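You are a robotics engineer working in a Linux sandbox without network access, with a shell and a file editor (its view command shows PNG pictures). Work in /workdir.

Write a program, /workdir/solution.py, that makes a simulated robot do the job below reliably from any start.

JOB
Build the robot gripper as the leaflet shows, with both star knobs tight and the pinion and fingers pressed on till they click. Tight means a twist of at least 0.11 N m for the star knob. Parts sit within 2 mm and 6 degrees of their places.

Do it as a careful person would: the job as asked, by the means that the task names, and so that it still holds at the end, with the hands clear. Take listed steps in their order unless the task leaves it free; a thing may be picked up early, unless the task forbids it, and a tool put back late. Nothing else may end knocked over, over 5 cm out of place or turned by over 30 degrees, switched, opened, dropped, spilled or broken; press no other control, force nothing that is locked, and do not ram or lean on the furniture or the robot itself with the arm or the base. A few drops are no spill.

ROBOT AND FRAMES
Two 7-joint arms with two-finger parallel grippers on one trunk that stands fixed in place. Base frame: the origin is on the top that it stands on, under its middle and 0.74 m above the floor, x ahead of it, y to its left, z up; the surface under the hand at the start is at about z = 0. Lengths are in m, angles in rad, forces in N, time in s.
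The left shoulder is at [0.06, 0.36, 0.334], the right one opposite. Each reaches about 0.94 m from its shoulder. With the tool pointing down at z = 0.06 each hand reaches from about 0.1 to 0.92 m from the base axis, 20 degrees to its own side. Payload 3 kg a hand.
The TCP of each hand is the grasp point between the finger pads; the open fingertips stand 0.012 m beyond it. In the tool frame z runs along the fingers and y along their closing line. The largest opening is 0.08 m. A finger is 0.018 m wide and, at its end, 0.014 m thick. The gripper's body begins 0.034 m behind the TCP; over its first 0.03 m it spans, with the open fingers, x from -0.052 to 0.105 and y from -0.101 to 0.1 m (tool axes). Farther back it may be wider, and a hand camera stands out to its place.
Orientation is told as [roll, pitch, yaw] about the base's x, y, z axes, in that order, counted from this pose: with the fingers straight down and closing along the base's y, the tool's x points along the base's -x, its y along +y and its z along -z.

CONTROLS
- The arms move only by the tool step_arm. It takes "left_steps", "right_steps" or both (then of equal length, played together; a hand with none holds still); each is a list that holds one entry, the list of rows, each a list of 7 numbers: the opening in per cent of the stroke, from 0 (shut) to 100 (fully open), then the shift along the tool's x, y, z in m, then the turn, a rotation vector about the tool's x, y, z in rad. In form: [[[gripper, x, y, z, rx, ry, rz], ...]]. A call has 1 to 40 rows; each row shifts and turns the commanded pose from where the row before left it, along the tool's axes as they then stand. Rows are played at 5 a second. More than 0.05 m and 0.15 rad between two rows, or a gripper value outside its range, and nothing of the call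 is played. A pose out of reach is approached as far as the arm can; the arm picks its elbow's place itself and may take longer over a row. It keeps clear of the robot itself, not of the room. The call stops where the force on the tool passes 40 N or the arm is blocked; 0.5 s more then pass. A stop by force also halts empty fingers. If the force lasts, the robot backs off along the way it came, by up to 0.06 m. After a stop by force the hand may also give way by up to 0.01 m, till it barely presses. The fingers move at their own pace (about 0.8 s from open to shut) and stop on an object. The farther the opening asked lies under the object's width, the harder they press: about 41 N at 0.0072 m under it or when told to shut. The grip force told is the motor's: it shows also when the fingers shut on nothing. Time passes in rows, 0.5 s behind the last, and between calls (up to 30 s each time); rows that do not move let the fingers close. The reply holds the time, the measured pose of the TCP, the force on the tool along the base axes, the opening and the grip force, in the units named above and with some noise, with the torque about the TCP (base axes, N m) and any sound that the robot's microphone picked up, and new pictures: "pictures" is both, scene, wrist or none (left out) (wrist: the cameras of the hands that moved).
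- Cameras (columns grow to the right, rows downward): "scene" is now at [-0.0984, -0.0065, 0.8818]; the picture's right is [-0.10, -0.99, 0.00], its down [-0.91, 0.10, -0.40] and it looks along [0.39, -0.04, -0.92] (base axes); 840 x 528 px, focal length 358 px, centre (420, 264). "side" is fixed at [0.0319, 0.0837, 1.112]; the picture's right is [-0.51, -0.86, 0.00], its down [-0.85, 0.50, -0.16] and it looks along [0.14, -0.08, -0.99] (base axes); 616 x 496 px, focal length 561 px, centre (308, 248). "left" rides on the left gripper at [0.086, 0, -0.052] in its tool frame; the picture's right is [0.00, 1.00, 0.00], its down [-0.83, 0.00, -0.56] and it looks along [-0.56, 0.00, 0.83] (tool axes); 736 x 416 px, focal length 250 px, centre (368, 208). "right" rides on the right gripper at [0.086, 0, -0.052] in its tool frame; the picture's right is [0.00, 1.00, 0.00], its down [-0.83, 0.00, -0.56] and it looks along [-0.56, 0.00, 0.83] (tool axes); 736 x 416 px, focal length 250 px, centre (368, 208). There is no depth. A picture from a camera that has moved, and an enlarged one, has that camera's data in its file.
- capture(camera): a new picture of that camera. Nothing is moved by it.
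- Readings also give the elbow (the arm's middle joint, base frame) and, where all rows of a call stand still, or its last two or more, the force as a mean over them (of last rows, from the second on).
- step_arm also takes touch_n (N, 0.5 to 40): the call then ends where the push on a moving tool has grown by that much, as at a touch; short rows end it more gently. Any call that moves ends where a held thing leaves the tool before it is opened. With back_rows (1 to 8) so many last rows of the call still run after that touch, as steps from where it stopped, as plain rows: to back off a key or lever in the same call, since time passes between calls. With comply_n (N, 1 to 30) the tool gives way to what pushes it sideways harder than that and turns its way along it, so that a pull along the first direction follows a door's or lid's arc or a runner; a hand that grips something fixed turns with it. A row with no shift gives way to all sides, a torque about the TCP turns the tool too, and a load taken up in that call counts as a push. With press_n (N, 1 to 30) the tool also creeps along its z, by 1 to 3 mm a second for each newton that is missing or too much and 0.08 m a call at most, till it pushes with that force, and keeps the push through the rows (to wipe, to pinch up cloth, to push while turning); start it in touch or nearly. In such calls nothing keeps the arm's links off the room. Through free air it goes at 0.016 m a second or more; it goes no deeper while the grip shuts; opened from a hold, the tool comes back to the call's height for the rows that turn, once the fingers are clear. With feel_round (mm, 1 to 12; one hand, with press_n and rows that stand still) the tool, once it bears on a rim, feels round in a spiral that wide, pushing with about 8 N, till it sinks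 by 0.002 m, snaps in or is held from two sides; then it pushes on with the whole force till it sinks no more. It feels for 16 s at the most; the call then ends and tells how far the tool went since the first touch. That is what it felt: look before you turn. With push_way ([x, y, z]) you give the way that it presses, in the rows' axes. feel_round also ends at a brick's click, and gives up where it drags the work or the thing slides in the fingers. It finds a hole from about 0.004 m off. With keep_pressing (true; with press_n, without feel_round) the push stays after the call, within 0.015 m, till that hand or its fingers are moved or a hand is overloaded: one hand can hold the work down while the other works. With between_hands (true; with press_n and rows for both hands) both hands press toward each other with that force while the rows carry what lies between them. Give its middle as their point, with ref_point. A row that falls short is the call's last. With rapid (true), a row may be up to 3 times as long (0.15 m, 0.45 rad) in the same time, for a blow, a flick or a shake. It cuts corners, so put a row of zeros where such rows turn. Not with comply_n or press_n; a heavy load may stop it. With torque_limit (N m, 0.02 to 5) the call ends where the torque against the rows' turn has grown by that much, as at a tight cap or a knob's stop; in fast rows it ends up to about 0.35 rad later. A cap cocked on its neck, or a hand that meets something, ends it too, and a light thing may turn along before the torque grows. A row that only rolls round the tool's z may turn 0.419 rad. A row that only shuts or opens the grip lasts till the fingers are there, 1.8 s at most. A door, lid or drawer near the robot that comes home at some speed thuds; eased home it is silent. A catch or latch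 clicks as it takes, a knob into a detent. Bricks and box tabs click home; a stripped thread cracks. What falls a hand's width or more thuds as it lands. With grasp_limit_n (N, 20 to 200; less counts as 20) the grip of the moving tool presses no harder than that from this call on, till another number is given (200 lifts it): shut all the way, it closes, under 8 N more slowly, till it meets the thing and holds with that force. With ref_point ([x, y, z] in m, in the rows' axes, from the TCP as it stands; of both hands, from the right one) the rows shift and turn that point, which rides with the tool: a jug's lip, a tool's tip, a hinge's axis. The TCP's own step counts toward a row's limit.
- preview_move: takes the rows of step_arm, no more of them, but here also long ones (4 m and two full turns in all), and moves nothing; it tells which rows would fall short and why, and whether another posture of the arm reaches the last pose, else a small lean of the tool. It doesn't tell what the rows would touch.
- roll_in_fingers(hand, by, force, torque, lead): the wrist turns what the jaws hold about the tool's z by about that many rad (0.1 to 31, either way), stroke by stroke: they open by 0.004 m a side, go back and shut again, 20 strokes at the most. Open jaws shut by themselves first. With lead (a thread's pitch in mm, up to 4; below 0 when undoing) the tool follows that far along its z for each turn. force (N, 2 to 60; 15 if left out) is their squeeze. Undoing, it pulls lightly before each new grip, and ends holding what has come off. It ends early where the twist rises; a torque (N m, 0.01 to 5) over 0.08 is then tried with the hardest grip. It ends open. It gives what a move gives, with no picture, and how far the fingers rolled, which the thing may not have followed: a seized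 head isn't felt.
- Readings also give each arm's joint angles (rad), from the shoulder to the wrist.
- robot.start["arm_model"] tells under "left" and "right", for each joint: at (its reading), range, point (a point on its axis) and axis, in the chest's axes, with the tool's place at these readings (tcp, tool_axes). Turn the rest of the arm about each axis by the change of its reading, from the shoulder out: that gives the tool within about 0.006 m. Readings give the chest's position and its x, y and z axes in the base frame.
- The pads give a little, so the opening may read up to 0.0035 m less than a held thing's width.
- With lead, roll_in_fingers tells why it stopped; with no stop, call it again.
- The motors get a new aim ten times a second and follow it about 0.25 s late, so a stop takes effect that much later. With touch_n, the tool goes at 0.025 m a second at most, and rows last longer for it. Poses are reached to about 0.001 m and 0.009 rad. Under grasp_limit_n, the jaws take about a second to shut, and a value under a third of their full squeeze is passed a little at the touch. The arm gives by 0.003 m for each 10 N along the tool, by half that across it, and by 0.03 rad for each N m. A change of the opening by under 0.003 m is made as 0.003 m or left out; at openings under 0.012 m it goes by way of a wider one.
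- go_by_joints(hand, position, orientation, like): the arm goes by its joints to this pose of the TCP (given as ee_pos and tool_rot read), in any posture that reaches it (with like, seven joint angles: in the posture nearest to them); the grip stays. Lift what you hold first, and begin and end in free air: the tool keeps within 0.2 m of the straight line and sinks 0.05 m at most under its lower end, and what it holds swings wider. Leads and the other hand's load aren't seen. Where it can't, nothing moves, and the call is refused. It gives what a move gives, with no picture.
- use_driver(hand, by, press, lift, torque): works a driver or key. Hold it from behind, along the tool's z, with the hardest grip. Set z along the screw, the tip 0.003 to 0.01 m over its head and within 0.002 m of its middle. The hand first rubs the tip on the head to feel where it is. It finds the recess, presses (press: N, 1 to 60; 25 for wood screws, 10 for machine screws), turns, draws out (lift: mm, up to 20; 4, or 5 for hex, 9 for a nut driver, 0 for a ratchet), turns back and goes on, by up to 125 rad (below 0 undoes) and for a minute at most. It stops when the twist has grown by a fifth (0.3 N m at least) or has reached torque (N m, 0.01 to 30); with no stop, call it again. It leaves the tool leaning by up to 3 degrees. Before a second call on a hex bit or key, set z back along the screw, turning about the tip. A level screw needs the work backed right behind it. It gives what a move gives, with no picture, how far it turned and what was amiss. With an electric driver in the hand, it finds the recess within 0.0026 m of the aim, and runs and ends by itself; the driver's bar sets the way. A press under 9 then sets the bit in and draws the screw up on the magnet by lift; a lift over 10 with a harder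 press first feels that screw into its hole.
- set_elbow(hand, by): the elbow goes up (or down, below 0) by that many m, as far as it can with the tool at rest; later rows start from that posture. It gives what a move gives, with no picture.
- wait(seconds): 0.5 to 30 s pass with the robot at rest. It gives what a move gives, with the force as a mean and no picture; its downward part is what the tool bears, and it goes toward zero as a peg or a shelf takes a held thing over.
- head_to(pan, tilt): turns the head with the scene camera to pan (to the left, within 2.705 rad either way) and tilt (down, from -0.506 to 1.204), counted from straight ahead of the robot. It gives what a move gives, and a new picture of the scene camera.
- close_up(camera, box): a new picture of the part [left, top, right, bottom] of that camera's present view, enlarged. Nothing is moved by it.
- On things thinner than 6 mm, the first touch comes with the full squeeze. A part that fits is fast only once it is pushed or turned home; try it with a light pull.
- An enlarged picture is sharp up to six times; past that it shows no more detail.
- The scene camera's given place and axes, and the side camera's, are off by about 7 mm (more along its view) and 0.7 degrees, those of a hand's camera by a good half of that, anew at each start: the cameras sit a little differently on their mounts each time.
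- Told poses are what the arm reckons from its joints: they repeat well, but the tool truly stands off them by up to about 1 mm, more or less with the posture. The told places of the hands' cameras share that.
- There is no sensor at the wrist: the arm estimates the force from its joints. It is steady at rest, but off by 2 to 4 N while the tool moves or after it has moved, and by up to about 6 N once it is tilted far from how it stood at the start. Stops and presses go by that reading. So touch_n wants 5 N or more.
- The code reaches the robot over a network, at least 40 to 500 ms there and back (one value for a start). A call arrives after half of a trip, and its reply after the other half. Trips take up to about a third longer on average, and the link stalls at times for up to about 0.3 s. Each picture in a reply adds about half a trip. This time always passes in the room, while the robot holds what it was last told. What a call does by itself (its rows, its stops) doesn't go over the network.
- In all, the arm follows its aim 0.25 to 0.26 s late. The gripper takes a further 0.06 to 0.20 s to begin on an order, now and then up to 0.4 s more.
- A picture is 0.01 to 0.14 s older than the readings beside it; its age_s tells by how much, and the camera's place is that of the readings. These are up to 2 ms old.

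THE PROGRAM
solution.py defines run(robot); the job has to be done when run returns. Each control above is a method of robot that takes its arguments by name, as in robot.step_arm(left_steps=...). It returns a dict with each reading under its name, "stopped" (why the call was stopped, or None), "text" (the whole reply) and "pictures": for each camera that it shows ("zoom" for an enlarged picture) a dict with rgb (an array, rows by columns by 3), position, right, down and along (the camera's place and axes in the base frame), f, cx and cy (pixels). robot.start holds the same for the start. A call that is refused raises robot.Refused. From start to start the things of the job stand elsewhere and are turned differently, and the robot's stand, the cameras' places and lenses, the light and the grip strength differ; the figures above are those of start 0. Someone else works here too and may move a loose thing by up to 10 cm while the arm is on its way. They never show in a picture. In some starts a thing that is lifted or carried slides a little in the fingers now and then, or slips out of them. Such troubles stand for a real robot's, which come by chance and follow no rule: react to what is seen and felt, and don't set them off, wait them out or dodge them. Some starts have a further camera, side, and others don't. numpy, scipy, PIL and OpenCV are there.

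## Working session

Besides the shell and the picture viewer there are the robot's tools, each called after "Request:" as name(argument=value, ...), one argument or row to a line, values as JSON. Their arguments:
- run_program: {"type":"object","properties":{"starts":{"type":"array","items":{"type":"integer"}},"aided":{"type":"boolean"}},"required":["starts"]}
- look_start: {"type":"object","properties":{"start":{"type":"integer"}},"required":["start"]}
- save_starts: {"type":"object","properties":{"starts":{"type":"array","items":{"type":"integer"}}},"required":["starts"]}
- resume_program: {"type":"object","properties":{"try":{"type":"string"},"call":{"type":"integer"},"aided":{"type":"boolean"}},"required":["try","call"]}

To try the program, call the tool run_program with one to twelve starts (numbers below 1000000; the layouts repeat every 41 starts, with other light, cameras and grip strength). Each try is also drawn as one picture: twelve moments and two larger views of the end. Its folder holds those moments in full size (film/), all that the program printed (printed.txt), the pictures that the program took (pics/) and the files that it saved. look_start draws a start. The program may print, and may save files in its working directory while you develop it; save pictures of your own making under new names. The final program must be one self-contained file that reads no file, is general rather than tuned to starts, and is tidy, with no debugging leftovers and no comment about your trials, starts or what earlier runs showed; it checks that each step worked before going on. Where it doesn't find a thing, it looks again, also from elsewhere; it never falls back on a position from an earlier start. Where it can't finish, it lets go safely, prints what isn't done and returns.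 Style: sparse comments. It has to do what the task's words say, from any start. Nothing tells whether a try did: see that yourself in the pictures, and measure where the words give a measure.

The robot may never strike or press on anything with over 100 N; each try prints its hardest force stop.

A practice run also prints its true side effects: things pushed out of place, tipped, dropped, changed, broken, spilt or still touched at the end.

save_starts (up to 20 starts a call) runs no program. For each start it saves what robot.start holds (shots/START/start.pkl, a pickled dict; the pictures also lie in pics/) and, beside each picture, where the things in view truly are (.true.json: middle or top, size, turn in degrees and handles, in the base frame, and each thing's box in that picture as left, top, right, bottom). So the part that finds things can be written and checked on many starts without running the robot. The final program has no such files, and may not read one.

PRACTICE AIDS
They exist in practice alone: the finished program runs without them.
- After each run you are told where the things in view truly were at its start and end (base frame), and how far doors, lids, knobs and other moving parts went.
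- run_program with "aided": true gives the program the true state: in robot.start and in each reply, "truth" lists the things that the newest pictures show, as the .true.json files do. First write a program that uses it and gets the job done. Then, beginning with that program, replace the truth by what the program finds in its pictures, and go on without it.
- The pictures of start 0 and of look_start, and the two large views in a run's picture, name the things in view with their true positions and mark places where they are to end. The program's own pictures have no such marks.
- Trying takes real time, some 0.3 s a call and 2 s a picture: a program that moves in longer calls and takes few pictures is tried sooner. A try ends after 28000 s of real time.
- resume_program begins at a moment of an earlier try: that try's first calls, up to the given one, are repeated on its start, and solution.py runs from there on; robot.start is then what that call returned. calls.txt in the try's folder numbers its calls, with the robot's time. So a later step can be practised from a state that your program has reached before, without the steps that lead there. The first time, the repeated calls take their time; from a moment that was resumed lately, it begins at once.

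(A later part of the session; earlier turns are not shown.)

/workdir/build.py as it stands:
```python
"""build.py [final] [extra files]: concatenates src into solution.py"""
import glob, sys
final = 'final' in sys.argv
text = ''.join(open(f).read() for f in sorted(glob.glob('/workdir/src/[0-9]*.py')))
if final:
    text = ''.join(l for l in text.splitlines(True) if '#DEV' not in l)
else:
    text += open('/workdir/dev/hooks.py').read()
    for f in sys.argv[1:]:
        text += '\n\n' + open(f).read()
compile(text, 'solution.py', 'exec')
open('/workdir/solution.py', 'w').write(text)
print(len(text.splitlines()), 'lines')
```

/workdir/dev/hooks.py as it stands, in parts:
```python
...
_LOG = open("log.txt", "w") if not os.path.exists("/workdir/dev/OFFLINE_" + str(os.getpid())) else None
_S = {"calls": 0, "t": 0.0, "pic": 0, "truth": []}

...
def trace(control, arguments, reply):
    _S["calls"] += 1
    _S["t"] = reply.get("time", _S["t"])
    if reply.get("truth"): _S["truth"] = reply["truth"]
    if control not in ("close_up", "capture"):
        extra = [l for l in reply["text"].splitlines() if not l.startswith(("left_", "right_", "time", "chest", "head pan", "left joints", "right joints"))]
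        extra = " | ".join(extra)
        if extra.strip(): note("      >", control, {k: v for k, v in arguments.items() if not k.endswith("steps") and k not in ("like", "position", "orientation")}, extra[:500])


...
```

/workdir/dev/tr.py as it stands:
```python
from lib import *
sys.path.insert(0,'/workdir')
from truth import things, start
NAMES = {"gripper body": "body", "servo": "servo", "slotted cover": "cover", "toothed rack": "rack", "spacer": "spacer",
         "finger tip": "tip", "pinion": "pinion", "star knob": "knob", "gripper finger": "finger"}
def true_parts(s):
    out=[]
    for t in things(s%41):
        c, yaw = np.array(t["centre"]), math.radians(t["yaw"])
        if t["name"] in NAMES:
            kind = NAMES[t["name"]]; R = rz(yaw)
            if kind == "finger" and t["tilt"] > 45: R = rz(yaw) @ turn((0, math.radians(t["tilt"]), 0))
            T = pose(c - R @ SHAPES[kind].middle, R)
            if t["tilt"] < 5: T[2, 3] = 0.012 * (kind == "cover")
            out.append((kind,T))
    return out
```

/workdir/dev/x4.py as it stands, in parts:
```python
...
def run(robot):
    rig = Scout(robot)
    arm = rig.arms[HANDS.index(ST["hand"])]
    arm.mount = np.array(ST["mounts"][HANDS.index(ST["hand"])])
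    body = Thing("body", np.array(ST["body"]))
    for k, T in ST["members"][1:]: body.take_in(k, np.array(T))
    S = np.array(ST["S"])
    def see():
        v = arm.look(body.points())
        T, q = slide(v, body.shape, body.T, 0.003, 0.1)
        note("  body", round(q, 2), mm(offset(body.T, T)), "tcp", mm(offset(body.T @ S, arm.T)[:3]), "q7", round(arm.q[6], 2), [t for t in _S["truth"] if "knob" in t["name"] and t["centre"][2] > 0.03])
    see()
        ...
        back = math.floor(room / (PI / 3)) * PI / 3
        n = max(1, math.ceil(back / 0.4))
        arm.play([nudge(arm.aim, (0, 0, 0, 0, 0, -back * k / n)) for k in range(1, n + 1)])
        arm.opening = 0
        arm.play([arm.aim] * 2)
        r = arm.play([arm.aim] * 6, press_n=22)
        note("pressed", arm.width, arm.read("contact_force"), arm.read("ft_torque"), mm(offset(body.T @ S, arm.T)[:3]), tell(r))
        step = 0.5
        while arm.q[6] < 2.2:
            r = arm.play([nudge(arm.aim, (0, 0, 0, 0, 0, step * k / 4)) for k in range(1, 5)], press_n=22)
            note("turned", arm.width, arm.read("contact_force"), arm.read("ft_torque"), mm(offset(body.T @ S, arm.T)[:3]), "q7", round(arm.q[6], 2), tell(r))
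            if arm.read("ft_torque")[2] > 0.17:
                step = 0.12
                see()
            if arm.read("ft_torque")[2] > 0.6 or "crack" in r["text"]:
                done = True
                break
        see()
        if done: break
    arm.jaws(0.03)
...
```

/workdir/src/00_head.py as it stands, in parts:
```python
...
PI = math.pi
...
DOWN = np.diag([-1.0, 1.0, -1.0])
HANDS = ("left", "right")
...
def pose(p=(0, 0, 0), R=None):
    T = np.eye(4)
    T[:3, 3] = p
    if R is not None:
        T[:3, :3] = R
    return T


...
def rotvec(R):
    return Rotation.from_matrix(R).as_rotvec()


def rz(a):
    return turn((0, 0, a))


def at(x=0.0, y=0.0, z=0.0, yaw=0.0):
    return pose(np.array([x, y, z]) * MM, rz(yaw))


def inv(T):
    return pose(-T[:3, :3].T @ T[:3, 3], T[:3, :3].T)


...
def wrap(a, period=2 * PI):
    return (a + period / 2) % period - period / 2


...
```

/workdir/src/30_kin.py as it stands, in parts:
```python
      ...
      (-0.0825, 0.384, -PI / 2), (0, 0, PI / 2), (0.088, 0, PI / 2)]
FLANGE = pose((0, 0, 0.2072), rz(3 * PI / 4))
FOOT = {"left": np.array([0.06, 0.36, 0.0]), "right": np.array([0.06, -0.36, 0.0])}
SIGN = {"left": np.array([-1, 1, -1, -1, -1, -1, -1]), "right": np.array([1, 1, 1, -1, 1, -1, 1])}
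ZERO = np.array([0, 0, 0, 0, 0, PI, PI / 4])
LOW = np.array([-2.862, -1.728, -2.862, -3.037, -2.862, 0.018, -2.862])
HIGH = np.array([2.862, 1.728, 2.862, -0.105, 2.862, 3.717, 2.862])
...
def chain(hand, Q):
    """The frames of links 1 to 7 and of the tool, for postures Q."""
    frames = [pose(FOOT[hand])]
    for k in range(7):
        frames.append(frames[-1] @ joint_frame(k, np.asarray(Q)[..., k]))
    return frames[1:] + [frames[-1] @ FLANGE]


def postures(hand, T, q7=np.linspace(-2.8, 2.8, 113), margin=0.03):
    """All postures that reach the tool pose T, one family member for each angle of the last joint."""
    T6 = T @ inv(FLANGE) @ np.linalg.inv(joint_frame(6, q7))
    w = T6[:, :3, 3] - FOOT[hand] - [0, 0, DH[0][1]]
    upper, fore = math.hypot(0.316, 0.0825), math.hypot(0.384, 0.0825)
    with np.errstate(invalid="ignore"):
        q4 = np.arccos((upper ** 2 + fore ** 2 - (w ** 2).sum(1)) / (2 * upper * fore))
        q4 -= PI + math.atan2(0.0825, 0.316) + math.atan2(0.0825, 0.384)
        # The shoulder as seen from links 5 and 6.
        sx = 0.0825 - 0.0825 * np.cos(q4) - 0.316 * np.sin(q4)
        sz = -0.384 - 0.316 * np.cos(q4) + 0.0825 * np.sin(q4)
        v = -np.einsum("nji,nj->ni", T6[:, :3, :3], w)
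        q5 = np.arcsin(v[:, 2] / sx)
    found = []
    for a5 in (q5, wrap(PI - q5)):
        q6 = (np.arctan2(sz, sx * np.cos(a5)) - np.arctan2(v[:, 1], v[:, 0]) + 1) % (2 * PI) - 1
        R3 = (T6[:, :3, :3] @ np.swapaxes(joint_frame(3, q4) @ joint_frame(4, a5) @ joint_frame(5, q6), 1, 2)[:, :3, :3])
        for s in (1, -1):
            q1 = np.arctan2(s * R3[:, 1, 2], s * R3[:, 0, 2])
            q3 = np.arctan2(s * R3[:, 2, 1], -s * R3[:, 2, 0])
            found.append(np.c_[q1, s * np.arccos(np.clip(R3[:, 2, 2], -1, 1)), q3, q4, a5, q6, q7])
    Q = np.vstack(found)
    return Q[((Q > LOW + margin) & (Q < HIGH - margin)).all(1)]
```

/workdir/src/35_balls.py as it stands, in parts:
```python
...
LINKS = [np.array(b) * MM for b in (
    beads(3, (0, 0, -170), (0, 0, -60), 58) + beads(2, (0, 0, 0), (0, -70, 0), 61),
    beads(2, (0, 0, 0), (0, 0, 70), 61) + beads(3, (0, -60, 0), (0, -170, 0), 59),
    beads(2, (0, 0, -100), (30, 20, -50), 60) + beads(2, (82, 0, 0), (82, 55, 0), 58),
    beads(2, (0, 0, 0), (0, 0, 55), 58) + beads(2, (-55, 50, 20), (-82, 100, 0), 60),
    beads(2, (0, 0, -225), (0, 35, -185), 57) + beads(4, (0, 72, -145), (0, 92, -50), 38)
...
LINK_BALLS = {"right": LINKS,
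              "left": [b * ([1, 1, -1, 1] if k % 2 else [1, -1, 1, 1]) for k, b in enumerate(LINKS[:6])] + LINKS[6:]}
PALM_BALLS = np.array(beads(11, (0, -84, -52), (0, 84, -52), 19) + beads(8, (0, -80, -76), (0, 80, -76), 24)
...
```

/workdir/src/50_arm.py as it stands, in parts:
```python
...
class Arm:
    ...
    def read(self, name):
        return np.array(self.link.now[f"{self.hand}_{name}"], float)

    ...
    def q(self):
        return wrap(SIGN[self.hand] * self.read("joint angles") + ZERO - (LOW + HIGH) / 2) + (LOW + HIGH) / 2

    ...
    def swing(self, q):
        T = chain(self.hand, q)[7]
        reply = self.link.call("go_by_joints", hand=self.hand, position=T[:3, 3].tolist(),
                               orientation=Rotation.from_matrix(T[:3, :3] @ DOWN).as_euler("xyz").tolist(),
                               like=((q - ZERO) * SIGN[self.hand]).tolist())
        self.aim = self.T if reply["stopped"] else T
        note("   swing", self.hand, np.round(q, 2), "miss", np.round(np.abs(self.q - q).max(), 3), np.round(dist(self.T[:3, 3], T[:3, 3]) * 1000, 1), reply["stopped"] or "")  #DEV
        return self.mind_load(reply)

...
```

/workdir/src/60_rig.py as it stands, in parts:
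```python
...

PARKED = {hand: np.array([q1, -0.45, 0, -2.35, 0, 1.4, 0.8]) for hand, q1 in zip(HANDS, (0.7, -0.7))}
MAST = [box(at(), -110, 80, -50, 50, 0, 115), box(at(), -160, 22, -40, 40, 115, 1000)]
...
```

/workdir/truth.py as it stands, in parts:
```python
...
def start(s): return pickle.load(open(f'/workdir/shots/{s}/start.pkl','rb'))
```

```bash
cd /workdir && rm -rf runs/018_start66 && python - <<'E'
def sub(p,a,b,n=1):
    t=open(p).read(); assert a in t,(p,a); open(p,'w').write(t.replace(a,b))
sub('src/30_kin.py','FLANGE = pose((0, 0, 0.2072), rz(3 * PI / 4))','FLANGE = {"left": at(z=207.2, yaw=-3 * PI / 4), "right": at(z=207.2, yaw=3 * PI / 4)}')
sub('src/30_kin.py','ZERO = np.array([0, 0, 0, 0, 0, PI, PI / 4])','ZERO = {"left": np.array([0, 0, 0, 0, 0, PI, -PI / 4]), "right": np.array([0, 0, 0, 0, 0, PI, PI / 4])}')
sub('src/30_kin.py','frames[-1] @ FLANGE]','frames[-1] @ FLANGE[hand]]')
sub('src/30_kin.py','inv(FLANGE)','inv(FLANGE[hand])')
sub('src/35_balls.py','enumerate(LINKS[:6])] + LINKS[6:]}','enumerate(LINKS)]}')
sub('src/50_arm.py','return wrap(SIGN[self.hand] * self.read("joint angles") + ZERO - (LOW + HIGH) / 2) + (LOW + HIGH) / 2','return SIGN[self.hand] * self.read("joint angles") + ZERO[self.hand]')
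sub('src/50_arm.py','(q - ZERO) *','(q - ZERO[self.hand]) *')
sub('src/60_rig.py','PARKED = {hand: np.array([q1, -0.45, 0, -2.35, 0, 1.4, 0.8]) for hand, q1 in zip(HANDS, (0.7, -0.7))}','PARKED = {hand: np.array([0.7 * s, -0.45, 0, -2.35, 0, 1.4, -0.8 * s]) for hand, s in zip(HANDS, (1, -1))}')
sub('dev/hooks.py','''    _S["calls"] += 1
''','''    _S["calls"] += 1
    if _S["calls"] > 1500: raise SystemError("too many calls")
''')
sub('dev/x4.py','while arm.q[6] < 2.2:','for _ in range(25):\n            if arm.q[6] > 2.2: break')
sub('dev/x4.py','[t for t in _S["truth"] if "knob" in t["name"] and t["centre"][2] > 0.03])','[(t["centre"][2], t["yaw"], list(t)[6:]) for t in _S["truth"] if "knob" in t["name"] and t["centre"][2] > 0.03])')
sub('dev/x4.py','[2] > 0.17:','[2] > 0.22:')
E
cat > dev/t25.py <<'E'
from tr import *
s=start(0)
for h in HANDS:
    q=SIGN[h]*np.array(s[h+'_joint angles'])+ZERO[h]
    T=chain(h,q)[7]; print(h,q,T[:3,3],s[h+'_ee_pos'],rotvec(T[:3,:3]@DOWN))
    r=np.sort(np.array(s['arm_model'][h]['range'])*SIGN[h][:,None]+ZERO[h][:,None],1); print(r[:,0]-LOW,r[:,1]-HIGH)
    print(np.abs(postures(h,T)-q).max(1).min())
E
python dev/t25.py && python build.py dev/x4s.py dev/x4.py
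```

```text
left [-0.182  0.084 -0.075 -2.025  0.007  2.109 -1.045] [0.61  0.216 0.309] [0.6105, 0.2169, 0.3092] [-0.  0. -0.]
[-0.     0.    -0.     0.    -0.    -0.001 -0.   ] [ 0.    -0.     0.     0.     0.     0.001  0.   ]
0.06593958874287144
right [ 0.255 -0.08   0.084 -2.314  0.009  2.234  1.117] [ 0.53  -0.194  0.277] [0.53, -0.1947, 0.2769] [0.    0.001 0.001]
[-0.     0.    -0.     0.    -0.    -0.001 -0.   ] [ 0.    -0.     0.     0.     0.     0.001  0.   ]
0.22396716214238366
1434 lines
```

```bash
cd /workdir && sed -i 's/if _S\["calls"\] > 1500: raise SystemError("too many calls")/if _S["calls"] > _S["cap"]: raise SystemError("too many calls")/; s/"pic": 0,/"pic": 0, "cap": 1000,/' dev/hooks.py && sed -i 's/^    rig = Scout(robot)/    _S["cap"] = 110\n    rig = Scout(robot)/' dev/x4.py && python build.py dev/x4s.py dev/x4.py && grep -n '"cap"' solution.py
```

```text
1435 lines
1346:_S = {"calls": 0, "t": 0.0, "pic": 0, "cap": 1000, "truth": []}
1361:    if _S["calls"] > _S["cap"]: raise SystemError("too many calls")
1393:    _S["cap"] = 110
```

Request:
resume_program(
  try="014_start66",
  call=185,
  aided=true,
)

```text
start 66: the program ran to its end; ended at 503 s after 94 calls; force stops 5, the hardest at 61 N; side effects: none; picture: runs/019_start66/film.png
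truly, at the start (base frame, m): gripper body middle [0.403, -0.102, 0.03], turned -5.0 degrees; servo middle [0.26, 0.26, 0.021], turned 31.0 degrees; slotted cover middle [0.423, -0.233, 0.015], turned -92.0 degrees; toothed rack middle [0.271, 0.112, 0.018], turned -22.0 degrees; spacer middle [0.23, 0.001, 0.009], turned -39.0 degrees; finger tip middle [0.205, -0.152, 0.014], turned -165.0 degrees; toothed rack middle [0.338, 0.028, 0.018], turned 50.0 degrees; spacer middle [0.26, -0.074, 0.009], turned 111.0 degrees; finger tip middle [0.225, -0.292, 0.014], turned -57.0 degrees; pinion middle [0.188, 0.208, 0.004], turned -87.0 degrees; star knob middle [0.384, -0.031, 0.007], turned 2.0 degrees; gripper finger middle [0.155, 0.055, 0.007], turned 86.0 degrees; star knob middle [0.165, -0.142, 0.007], turned 10.0 degrees; gripper finger middle [0.227, -0.392, 0.007], turned -45.0 degrees; leaflet middle [0.625, -0.076, 0.133], turned -88.0 degrees; carton of orange filament middle [0.46, -0.526, 0.105], turned -85.0 degrees
truly, at the end (base frame, m): gripper body middle [0.48, -0.031, 0.03], turned -110.0 degrees; servo middle [0.484, -0.022, 0.025], turned -110.0 degrees; slotted cover middle [0.48, -0.031, 0.051], turned -110.0 degrees; toothed rack middle [0.496, -0.038, 0.048], turned 70.0 degrees; spacer middle [0.502, 0.028, 0.039], turned -155.0 degrees; finger tip middle [0.205, -0.152, 0.014], turned -165.0 degrees; toothed rack middle [0.465, -0.024, 0.048], turned -110.0 degrees; spacer middle [0.459, -0.091, 0.039], turned 27.0 degrees; finger tip middle [0.225, -0.292, 0.014], turned -57.0 degrees; pinion middle [0.481, -0.031, 0.044], turned 133.0 degrees; star knob middle [0.538, 0.033, 0.007], turned 10.0 degrees; gripper finger middle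 [0.155, 0.055, 0.007], turned 86.0 degrees; star knob middle [0.458, -0.091, 0.061], turned -84.0 degrees; gripper finger middle [0.227, -0.392, 0.007], turned -45.0 degrees; leaflet middle [0.642, -0.078, 0.133], turned -91.0 degrees; carton of orange filament middle [0.46, -0.526, 0.105], turned -85.0 degrees
[91] wait [ 0.1  0.1 -0.7] [-0.12  0.16 -0.02]
```

```bash
cd /workdir; grep -v " rows " runs/019_start66/log.txt | cut -c1-170 | head -100
```

```text
[3 t0]   body 0.37 [2.  1.6 0.3 0.  0.  9.6] tcp [ 3.7  2.1 16.5] q7 2.27 [(0.062, -85.0, [])]
[7 t374] pressed 0.0187 [-3.3  4.4 22.7] [0.03 0.1  0.08] [ 3.8 -0.4 15. ] 
[8 t376] turned 0.0187 [-3.5  1.7 20.8] [0.11 0.15 0.05] [ 3.5 -0.5 14.8] q7 -1.05 
[9 t377] turned 0.0187 [-4.2  0.1 21.5] [0.09 0.14 0.11] [ 3.2 -0.4 14.5] q7 -0.61 
[10 t379] turned 0.0187 [-2.3  1.7 20.9] [0.15 0.26 0.16] [ 3.1 -0.4 14.2] q7 -0.17 
[11 t381] turned 0.0187 [-2.6  1.9 22.8] [0.13 0.06 0.08] [ 3.2 -0.5 14.1] q7 0.26 
[12 t382] turned 0.0187 [-2.9  1.9 23.1] [ 0.13 -0.21  0.15] [ 3.5 -0.7 14. ] q7 0.71 
[13 t384] turned 0.0187 [-3.8  2.3 23.5] [-0.36 -0.06  0.02] [ 3.5 -0.9 14.5] q7 1.17 
[14 t385] turned 0.0187 [-0.8  2.3 21.6] [-0.11  0.22  0.1 ] [ 3.5 -0.8 14.6] q7 1.63 
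[15 t387] turned 0.0187 [ 1.8  1.9 18.8] [0.08 0.08 0.06] [ 4.2 -0.9 13. ] q7 2.09 
[16 t389] turned 0.0187 [ 2.3  0.3 20. ] [0.13 0.42 0.19] [ 4.3 -1.2 12.6] q7 2.56 
[17 t389]   body 0.1 [ 2.1  2.7 -0.1  0.   0.  12.9] tcp [ 4.3 -1.2 12.6] q7 2.56 [(0.061, 14.0, [])]
[19 t393]       > step_arm {} stops so far: 1, the hardest at 46 N | stopped in row 3 (left hand): the force on the tool passed its limit at 46 N (the readings are from a
[20 t394]       > step_arm {} stops so far: 1, the hardest at 46 N
[21 t396]       > step_arm {'press_n': 22} stops so far: 1, the hardest at 46 N
[21 t396] pressed 0.0183 [-2.9  1.5 18.5] [ 0.36  0.39 -0.1 ] [ 7.3 -1.1 12.7] stops so far: 1, the hardest at 46 N
[22 t396]   body 0.11 [ 3.1  0.1  0.1  0.   0.  84.8] tcp [ 7.3 -1.1 12.7] q7 2.35 [(0.061, 15.0, [])]
[23 t400]       > step_arm {} stops so far: 1, the hardest at 46 N
[24 t401]       > step_arm {} stops so far: 2, the hardest at 49 N | stopped in row 3 (left hand): the force on the tool passed its limit at 49 N (the readings are from a
[25 t402]       > step_arm {} stops so far: 2, the hardest at 49 N
[26 t404]       > step_arm {'press_n': 22} stops so far: 2, the hardest at 49 N
[26 t404] pressed 0.0187 [-5.7  4.5 23.1] [0.06 0.27 0.02] [ 7.1 -2.  12.5] stops so far: 2, the hardest at 49 N
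[27 t406]       > step_arm {'press_n': 22} stops so far: 2, the hardest at 49 N
[27 t406] turned 0.0187 [ 1.2  1.7 22.3] [0.28 0.36 0.18] [ 8.6 -3.6 12.6] q7 2.56 stops so far: 2, the hardest at 49 N
[28 t406]   body 0.11 [  2.9   3.2   0.5   0.    0.  -75.7] tcp [ 8.6 -3.6 12.6] q7 2.56 [(0.061, -11.0, [])]
[29 t409]       > step_arm {} stops so far: 2, the hardest at 49 N
[30 t410]       > step_arm {} heard: snap | stops so far: 3, the hardest at 61 N | stopped in row 3 (left hand): the force on the tool passed its limit at 61 N (the readi
[31 t412]       > step_arm {} stops so far: 3, the hardest at 61 N
[32 t414]       > step_arm {'press_n': 22} stops so far: 3, the hardest at 61 N
[32 t414] pressed 0.0187 [-6.3  4.7 21.7] [-0.03  0.38 -0.24] [ 9.6 -4.5 12.1] stops so far: 3, the hardest at 61 N
[33 t414]   body 0.11 [  3.3   2.7   0.4   0.    0.  -99.5] tcp [ 9.6 -4.5 12.1] q7 2.33 [(0.061, -11.0, [])]
[34 t416]       > step_arm {} stops so far: 3, the hardest at 61 N
[35 t419]       > step_arm {} stops so far: 4, the hardest at 61 N | stopped in row 11 (left hand): the force on the tool passed its limit at 40 N (the readings are from 
[36 t421]       > step_arm {} stops so far: 4, the hardest at 61 N
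[37 t423]       > step_arm {'press_n': 22} stops so far: 4, the hardest at 61 N
[37 t423] pressed 0.0187 [-7.7  5.  21.4] [0.22 0.04 0.1 ] [ 9.  -4.3 12.3] stops so far: 4, the hardest at 61 N
[38 t424]       > step_arm {'press_n': 22} stops so far: 4, the hardest at 61 N
[38 t424] turned 0.0187 [-1.2  8.3 20.6] [0.04 0.22 0.46] [12.6 -6.  11.9] q7 -0.67 stops so far: 4, the hardest at 61 N
[39 t424]   body 0.07 [  3.4   0.6   0.    0.    0.  -60. ] tcp [12.6 -6.  11.9] q7 -0.67 [(0.061, 79.0, [])]
[40 t427]       > step_arm {'press_n': 22} stops so far: 4, the hardest at 61 N
[40 t427] turned 0.0187 [ 1.4  8.4 21.5] [-0.09  0.33  0.38] [13.3 -6.9 11.8] q7 -0.57 stops so far: 4, the hardest at 61 N
[41 t427]   body 0.06 [ 3.6 -2.8 -0.1  0.   0.   9.7] tcp [13.3 -6.9 11.8] q7 -0.57 [(0.061, 72.0, [])]
[42 t429]       > step_arm {'press_n': 22} stops so far: 4, the hardest at 61 N
[42 t429] turned 0.0183 [ 4.2  8.6 21.4] [-0.14  0.14  0.32] [13.7 -7.9 11.6] q7 -0.46 stops so far: 4, the hardest at 61 N
[43 t429]   body 0.05 [  1.3  -2.3   0.2   0.    0.  -85. ] tcp [13.7 -7.9 11.6] q7 -0.46 [(0.061, 65.0, [])]
[44 t432]       > step_arm {'press_n': 22} stops so far: 4, the hardest at 61 N
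[44 t432] turned 0.0183 [ 4.9  8.7 23.1] [-0.24  0.05  0.39] [14.1 -8.6 11.8] q7 -0.36 stops so far: 4, the hardest at 61 N
[45 t432]   body 0.04 [  3.4   1.3  -0.2   0.    0.  -91.9] tcp [14.1 -8.6 11.8] q7 -0.36 [(0.061, 59.0, [])]
[46 t434]       > step_arm {'press_n': 22} stops so far: 4, the hardest at 61 N
[46 t434] turned 0.0183 [ 8.5  5.5 19.9] [-0.06 -0.03  0.4 ] [14.4 -9.6 11.6] q7 -0.25 stops so far: 4, the hardest at 61 N
[47 t434]   body 0.03 [  1.6  -2.9   0.1   0.    0.  -84. ] tcp [14.4 -9.6 11.6] q7 -0.25 [(0.061, 52.0, [])]
[48 t437]       > step_arm {'press_n': 22} stops so far: 4, the hardest at 61 N
[48 t437] turned 0.0183 [ 7.  -0.1 20. ] [ 0.12 -0.07  0.52] [12.2 -9.3 11.5] q7 -0.15 stops so far: 4, the hardest at 61 N
[49 t437]   body 0.04 [  3.3  -2.9  -0.1   0.    0.  -35.2] tcp [12.2 -9.3 11.5] q7 -0.15 [(0.061, 45.0, [])]
[50 t439]       > step_arm {'press_n': 22} stops so far: 4, the hardest at 61 N
[50 t439] turned 0.0187 [ 4.7 -3.4 20.7] [0.23 0.35 0.45] [10.2 -9.  11.7] q7 -0.04 stops so far: 4, the hardest at 61 N
[51 t439]   body 0.05 [  3.4  -2.3  -0.1   0.    0.  -43.2] tcp [10.2 -9.  11.7] q7 -0.04 [(0.061, 38.0, [])]
[52 t442]       > step_arm {'press_n': 22} stops so far: 4, the hardest at 61 N
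[52 t442] turned 0.0187 [ 1.8 -5.7 22.2] [0.44 0.36 0.3 ] [ 8.6 -8.4 11.5] q7 0.06 stops so far: 4, the hardest at 61 N
[53 t442]   body 0.08 [  2.4  -2.7   0.1   0.    0.  -45. ] tcp [ 8.6 -8.4 11.5] q7 0.06 [(0.061, 31.0, [])]
[54 t445]       > step_arm {'press_n': 22} stops so far: 4, the hardest at 61 N
[54 t445] turned 0.0187 [ 1.  -6.6 22. ] [0.34 0.44 0.28] [ 7.  -7.5 11.7] q7 0.17 stops so far: 4, the hardest at 61 N
[55 t445]   body 0.09 [   2.4   -3.    -0.     0.     0.  -101.4] tcp [ 7.  -7.5 11.7] q7 0.17 [(0.061, 24.0, [])]
[56 t448]       > step_arm {'press_n': 22} stops so far: 4, the hardest at 61 N
[56 t448] turned 0.0187 [-0.9 -8.4 22.3] [0.19 0.58 0.2 ] [ 6.4 -6.9 11.5] q7 0.27 stops so far: 4, the hardest at 61 N
[57 t449]       > step_arm {'press_n': 22} stops so far: 4, the hardest at 61 N
[57 t449] turned 0.0187 [-4.1 -6.6 22.5] [0.41 0.57 0.19] [ 5.3 -6.2 11.7] q7 0.38 stops so far: 4, the hardest at 61 N
[58 t451]       > step_arm {'press_n': 22} stops so far: 4, the hardest at 61 N
[58 t451] turned 0.0187 [-6.2 -4.2 24.3] [0.33 0.41 0.2 ] [ 4.7 -5.5 11.6] q7 0.49 stops so far: 4, the hardest at 61 N
[59 t452]       > step_arm {'press_n': 22} stops so far: 4, the hardest at 61 N
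[59 t452] turned 0.0187 [-8.8 -4.8 23.2] [0.38 0.47 0.24] [ 4.5 -5.  11.6] q7 0.59 stops so far: 4, the hardest at 61 N
[60 t452]   body 0.16 [ -2.2   1.1   0.2   0.    0.  -75.4] tcp [ 4.5 -5.  11.6] q7 0.59 [(0.061, -4.0, [])]
[61 t455]       > step_arm {'press_n': 22} stops so far: 4, the hardest at 61 N
[61 t455] turned 0.0187 [-10.1  -3.9  23.4] [0.47 0.42 0.31] [ 4.6 -4.6 11.7] q7 0.7 stops so far: 4, the hardest at 61 N
[62 t455]   body 0.08 [ -3.1   2.2   0.2   0.    0.  -33.9] tcp [ 4.6 -4.6 11.7] q7 0.7 [(0.061, -11.0, [])]
[63 t458]       > step_arm {'press_n': 22} stops so far: 4, the hardest at 61 N
[63 t458] turned 0.0187 [-11.5  -1.2  22.8] [0.44 0.41 0.16] [ 4.7 -4.  11.7] q7 0.81 stops so far: 4, the hardest at 61 N
[64 t459]       > step_arm {'press_n': 22} stops so far: 4, the hardest at 61 N
[64 t459] turned 0.0187 [-12.9  -0.4  23.3] [0.44 0.35 0.16] [ 4.9 -3.5 11.8] q7 0.92 stops so far: 4, the hardest at 61 N
[65 t461]       > step_arm {'press_n': 22} stops so far: 4, the hardest at 61 N
[65 t461] turned 0.0187 [-12.3  -0.4  21.8] [0.61 0.53 0.13] [ 5.1 -3.  11.8] q7 1.02 stops so far: 4, the hardest at 61 N
[66 t462]       > step_arm {'press_n': 22} stops so far: 4, the hardest at 61 N
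[66 t462] turned 0.0187 [-12.    1.5  21.8] [0.44 0.59 0.18] [ 5.7 -2.6 11.7] q7 1.13 stops so far: 4, the hardest at 61 N
[67 t464]       > step_arm {'press_n': 22} stops so far: 4, the hardest at 61 N
[67 t464] turned 0.0187 [-13.6   3.1  22.9] [0.63 0.57 0.18] [ 6.3 -2.1 11.6] q7 1.24 stops so far: 4, the hardest at 61 N
[68 t465]       > step_arm {'press_n': 22} stops so far: 4, the hardest at 61 N
[68 t465] turned 0.0187 [-13.2   5.6  23.1] [0.82 0.49 0.1 ] [ 6.9 -2.  11.8] q7 1.35 stops so far: 4, the hardest at 61 N
[69 t467]       > step_arm {'press_n': 22} stops so far: 4, the hardest at 61 N
[69 t467] turned 0.0187 [-10.7   4.3  20.6] [ 0.71  0.26 -0.1 ] [ 7.4 -1.9 11.7] q7 1.45 stops so far: 4, the hardest at 61 N
[70 t469]       > step_arm {'press_n': 22} stops so far: 4, the hardest at 61 N
[70 t469] turned 0.0187 [-10.7   6.5  23.7] [0.77 0.28 0.  ] [ 8.  -2.1 11.7] q7 1.56 stops so far: 4, the hardest at 61 N
[71 t470]       > step_arm {'press_n': 22} stops so far: 4, the hardest at 61 N
[71 t470] turned 0.0187 [-9.9  8.9 24.5] [0.76 0.42 0.14] [ 8.9 -2.3 11.8] q7 1.67 stops so far: 4, the hardest at 61 N
[72 t472]       > step_arm {'press_n': 22} stops so far: 4, the hardest at 61 N
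[72 t472] turned 0.0187 [-8.2  9.  22.8] [0.57 0.34 0.31] [ 9.9 -2.  11.8] q7 1.78 stops so far: 4, the hardest at 61 N
[73 t472]   body 0.04 [ 0.3 -0.7  0.2  0.   0.  99.3] tcp [ 9.9 -2.  11.8] q7 1.78 [(0.061, -79.0, [])]
[74 t475]       > step_arm {'press_n': 22} stops so far: 4, the hardest at 61 N
[74 t475] turned 0.0187 [-5.9  7.9 19.4] [0.33 0.02 0.29] [10.5 -2.6 11.8] q7 1.89 stops so far: 4, the hardest at 61 N
[75 t475]   body 0.04 [-2.6  2.7  0.2  0.   0.  63.5] tcp [10.5 -2.6 11.8] q7 1.89 [(0.061, -86.0, [])]
[76 t475]   body 0.05 [-2.8 -2.2  0.   0.   0.  36. ] tcp [10.5 -2.6 11.8] q7 1.89 [(0.061, -86.0, [])]
```

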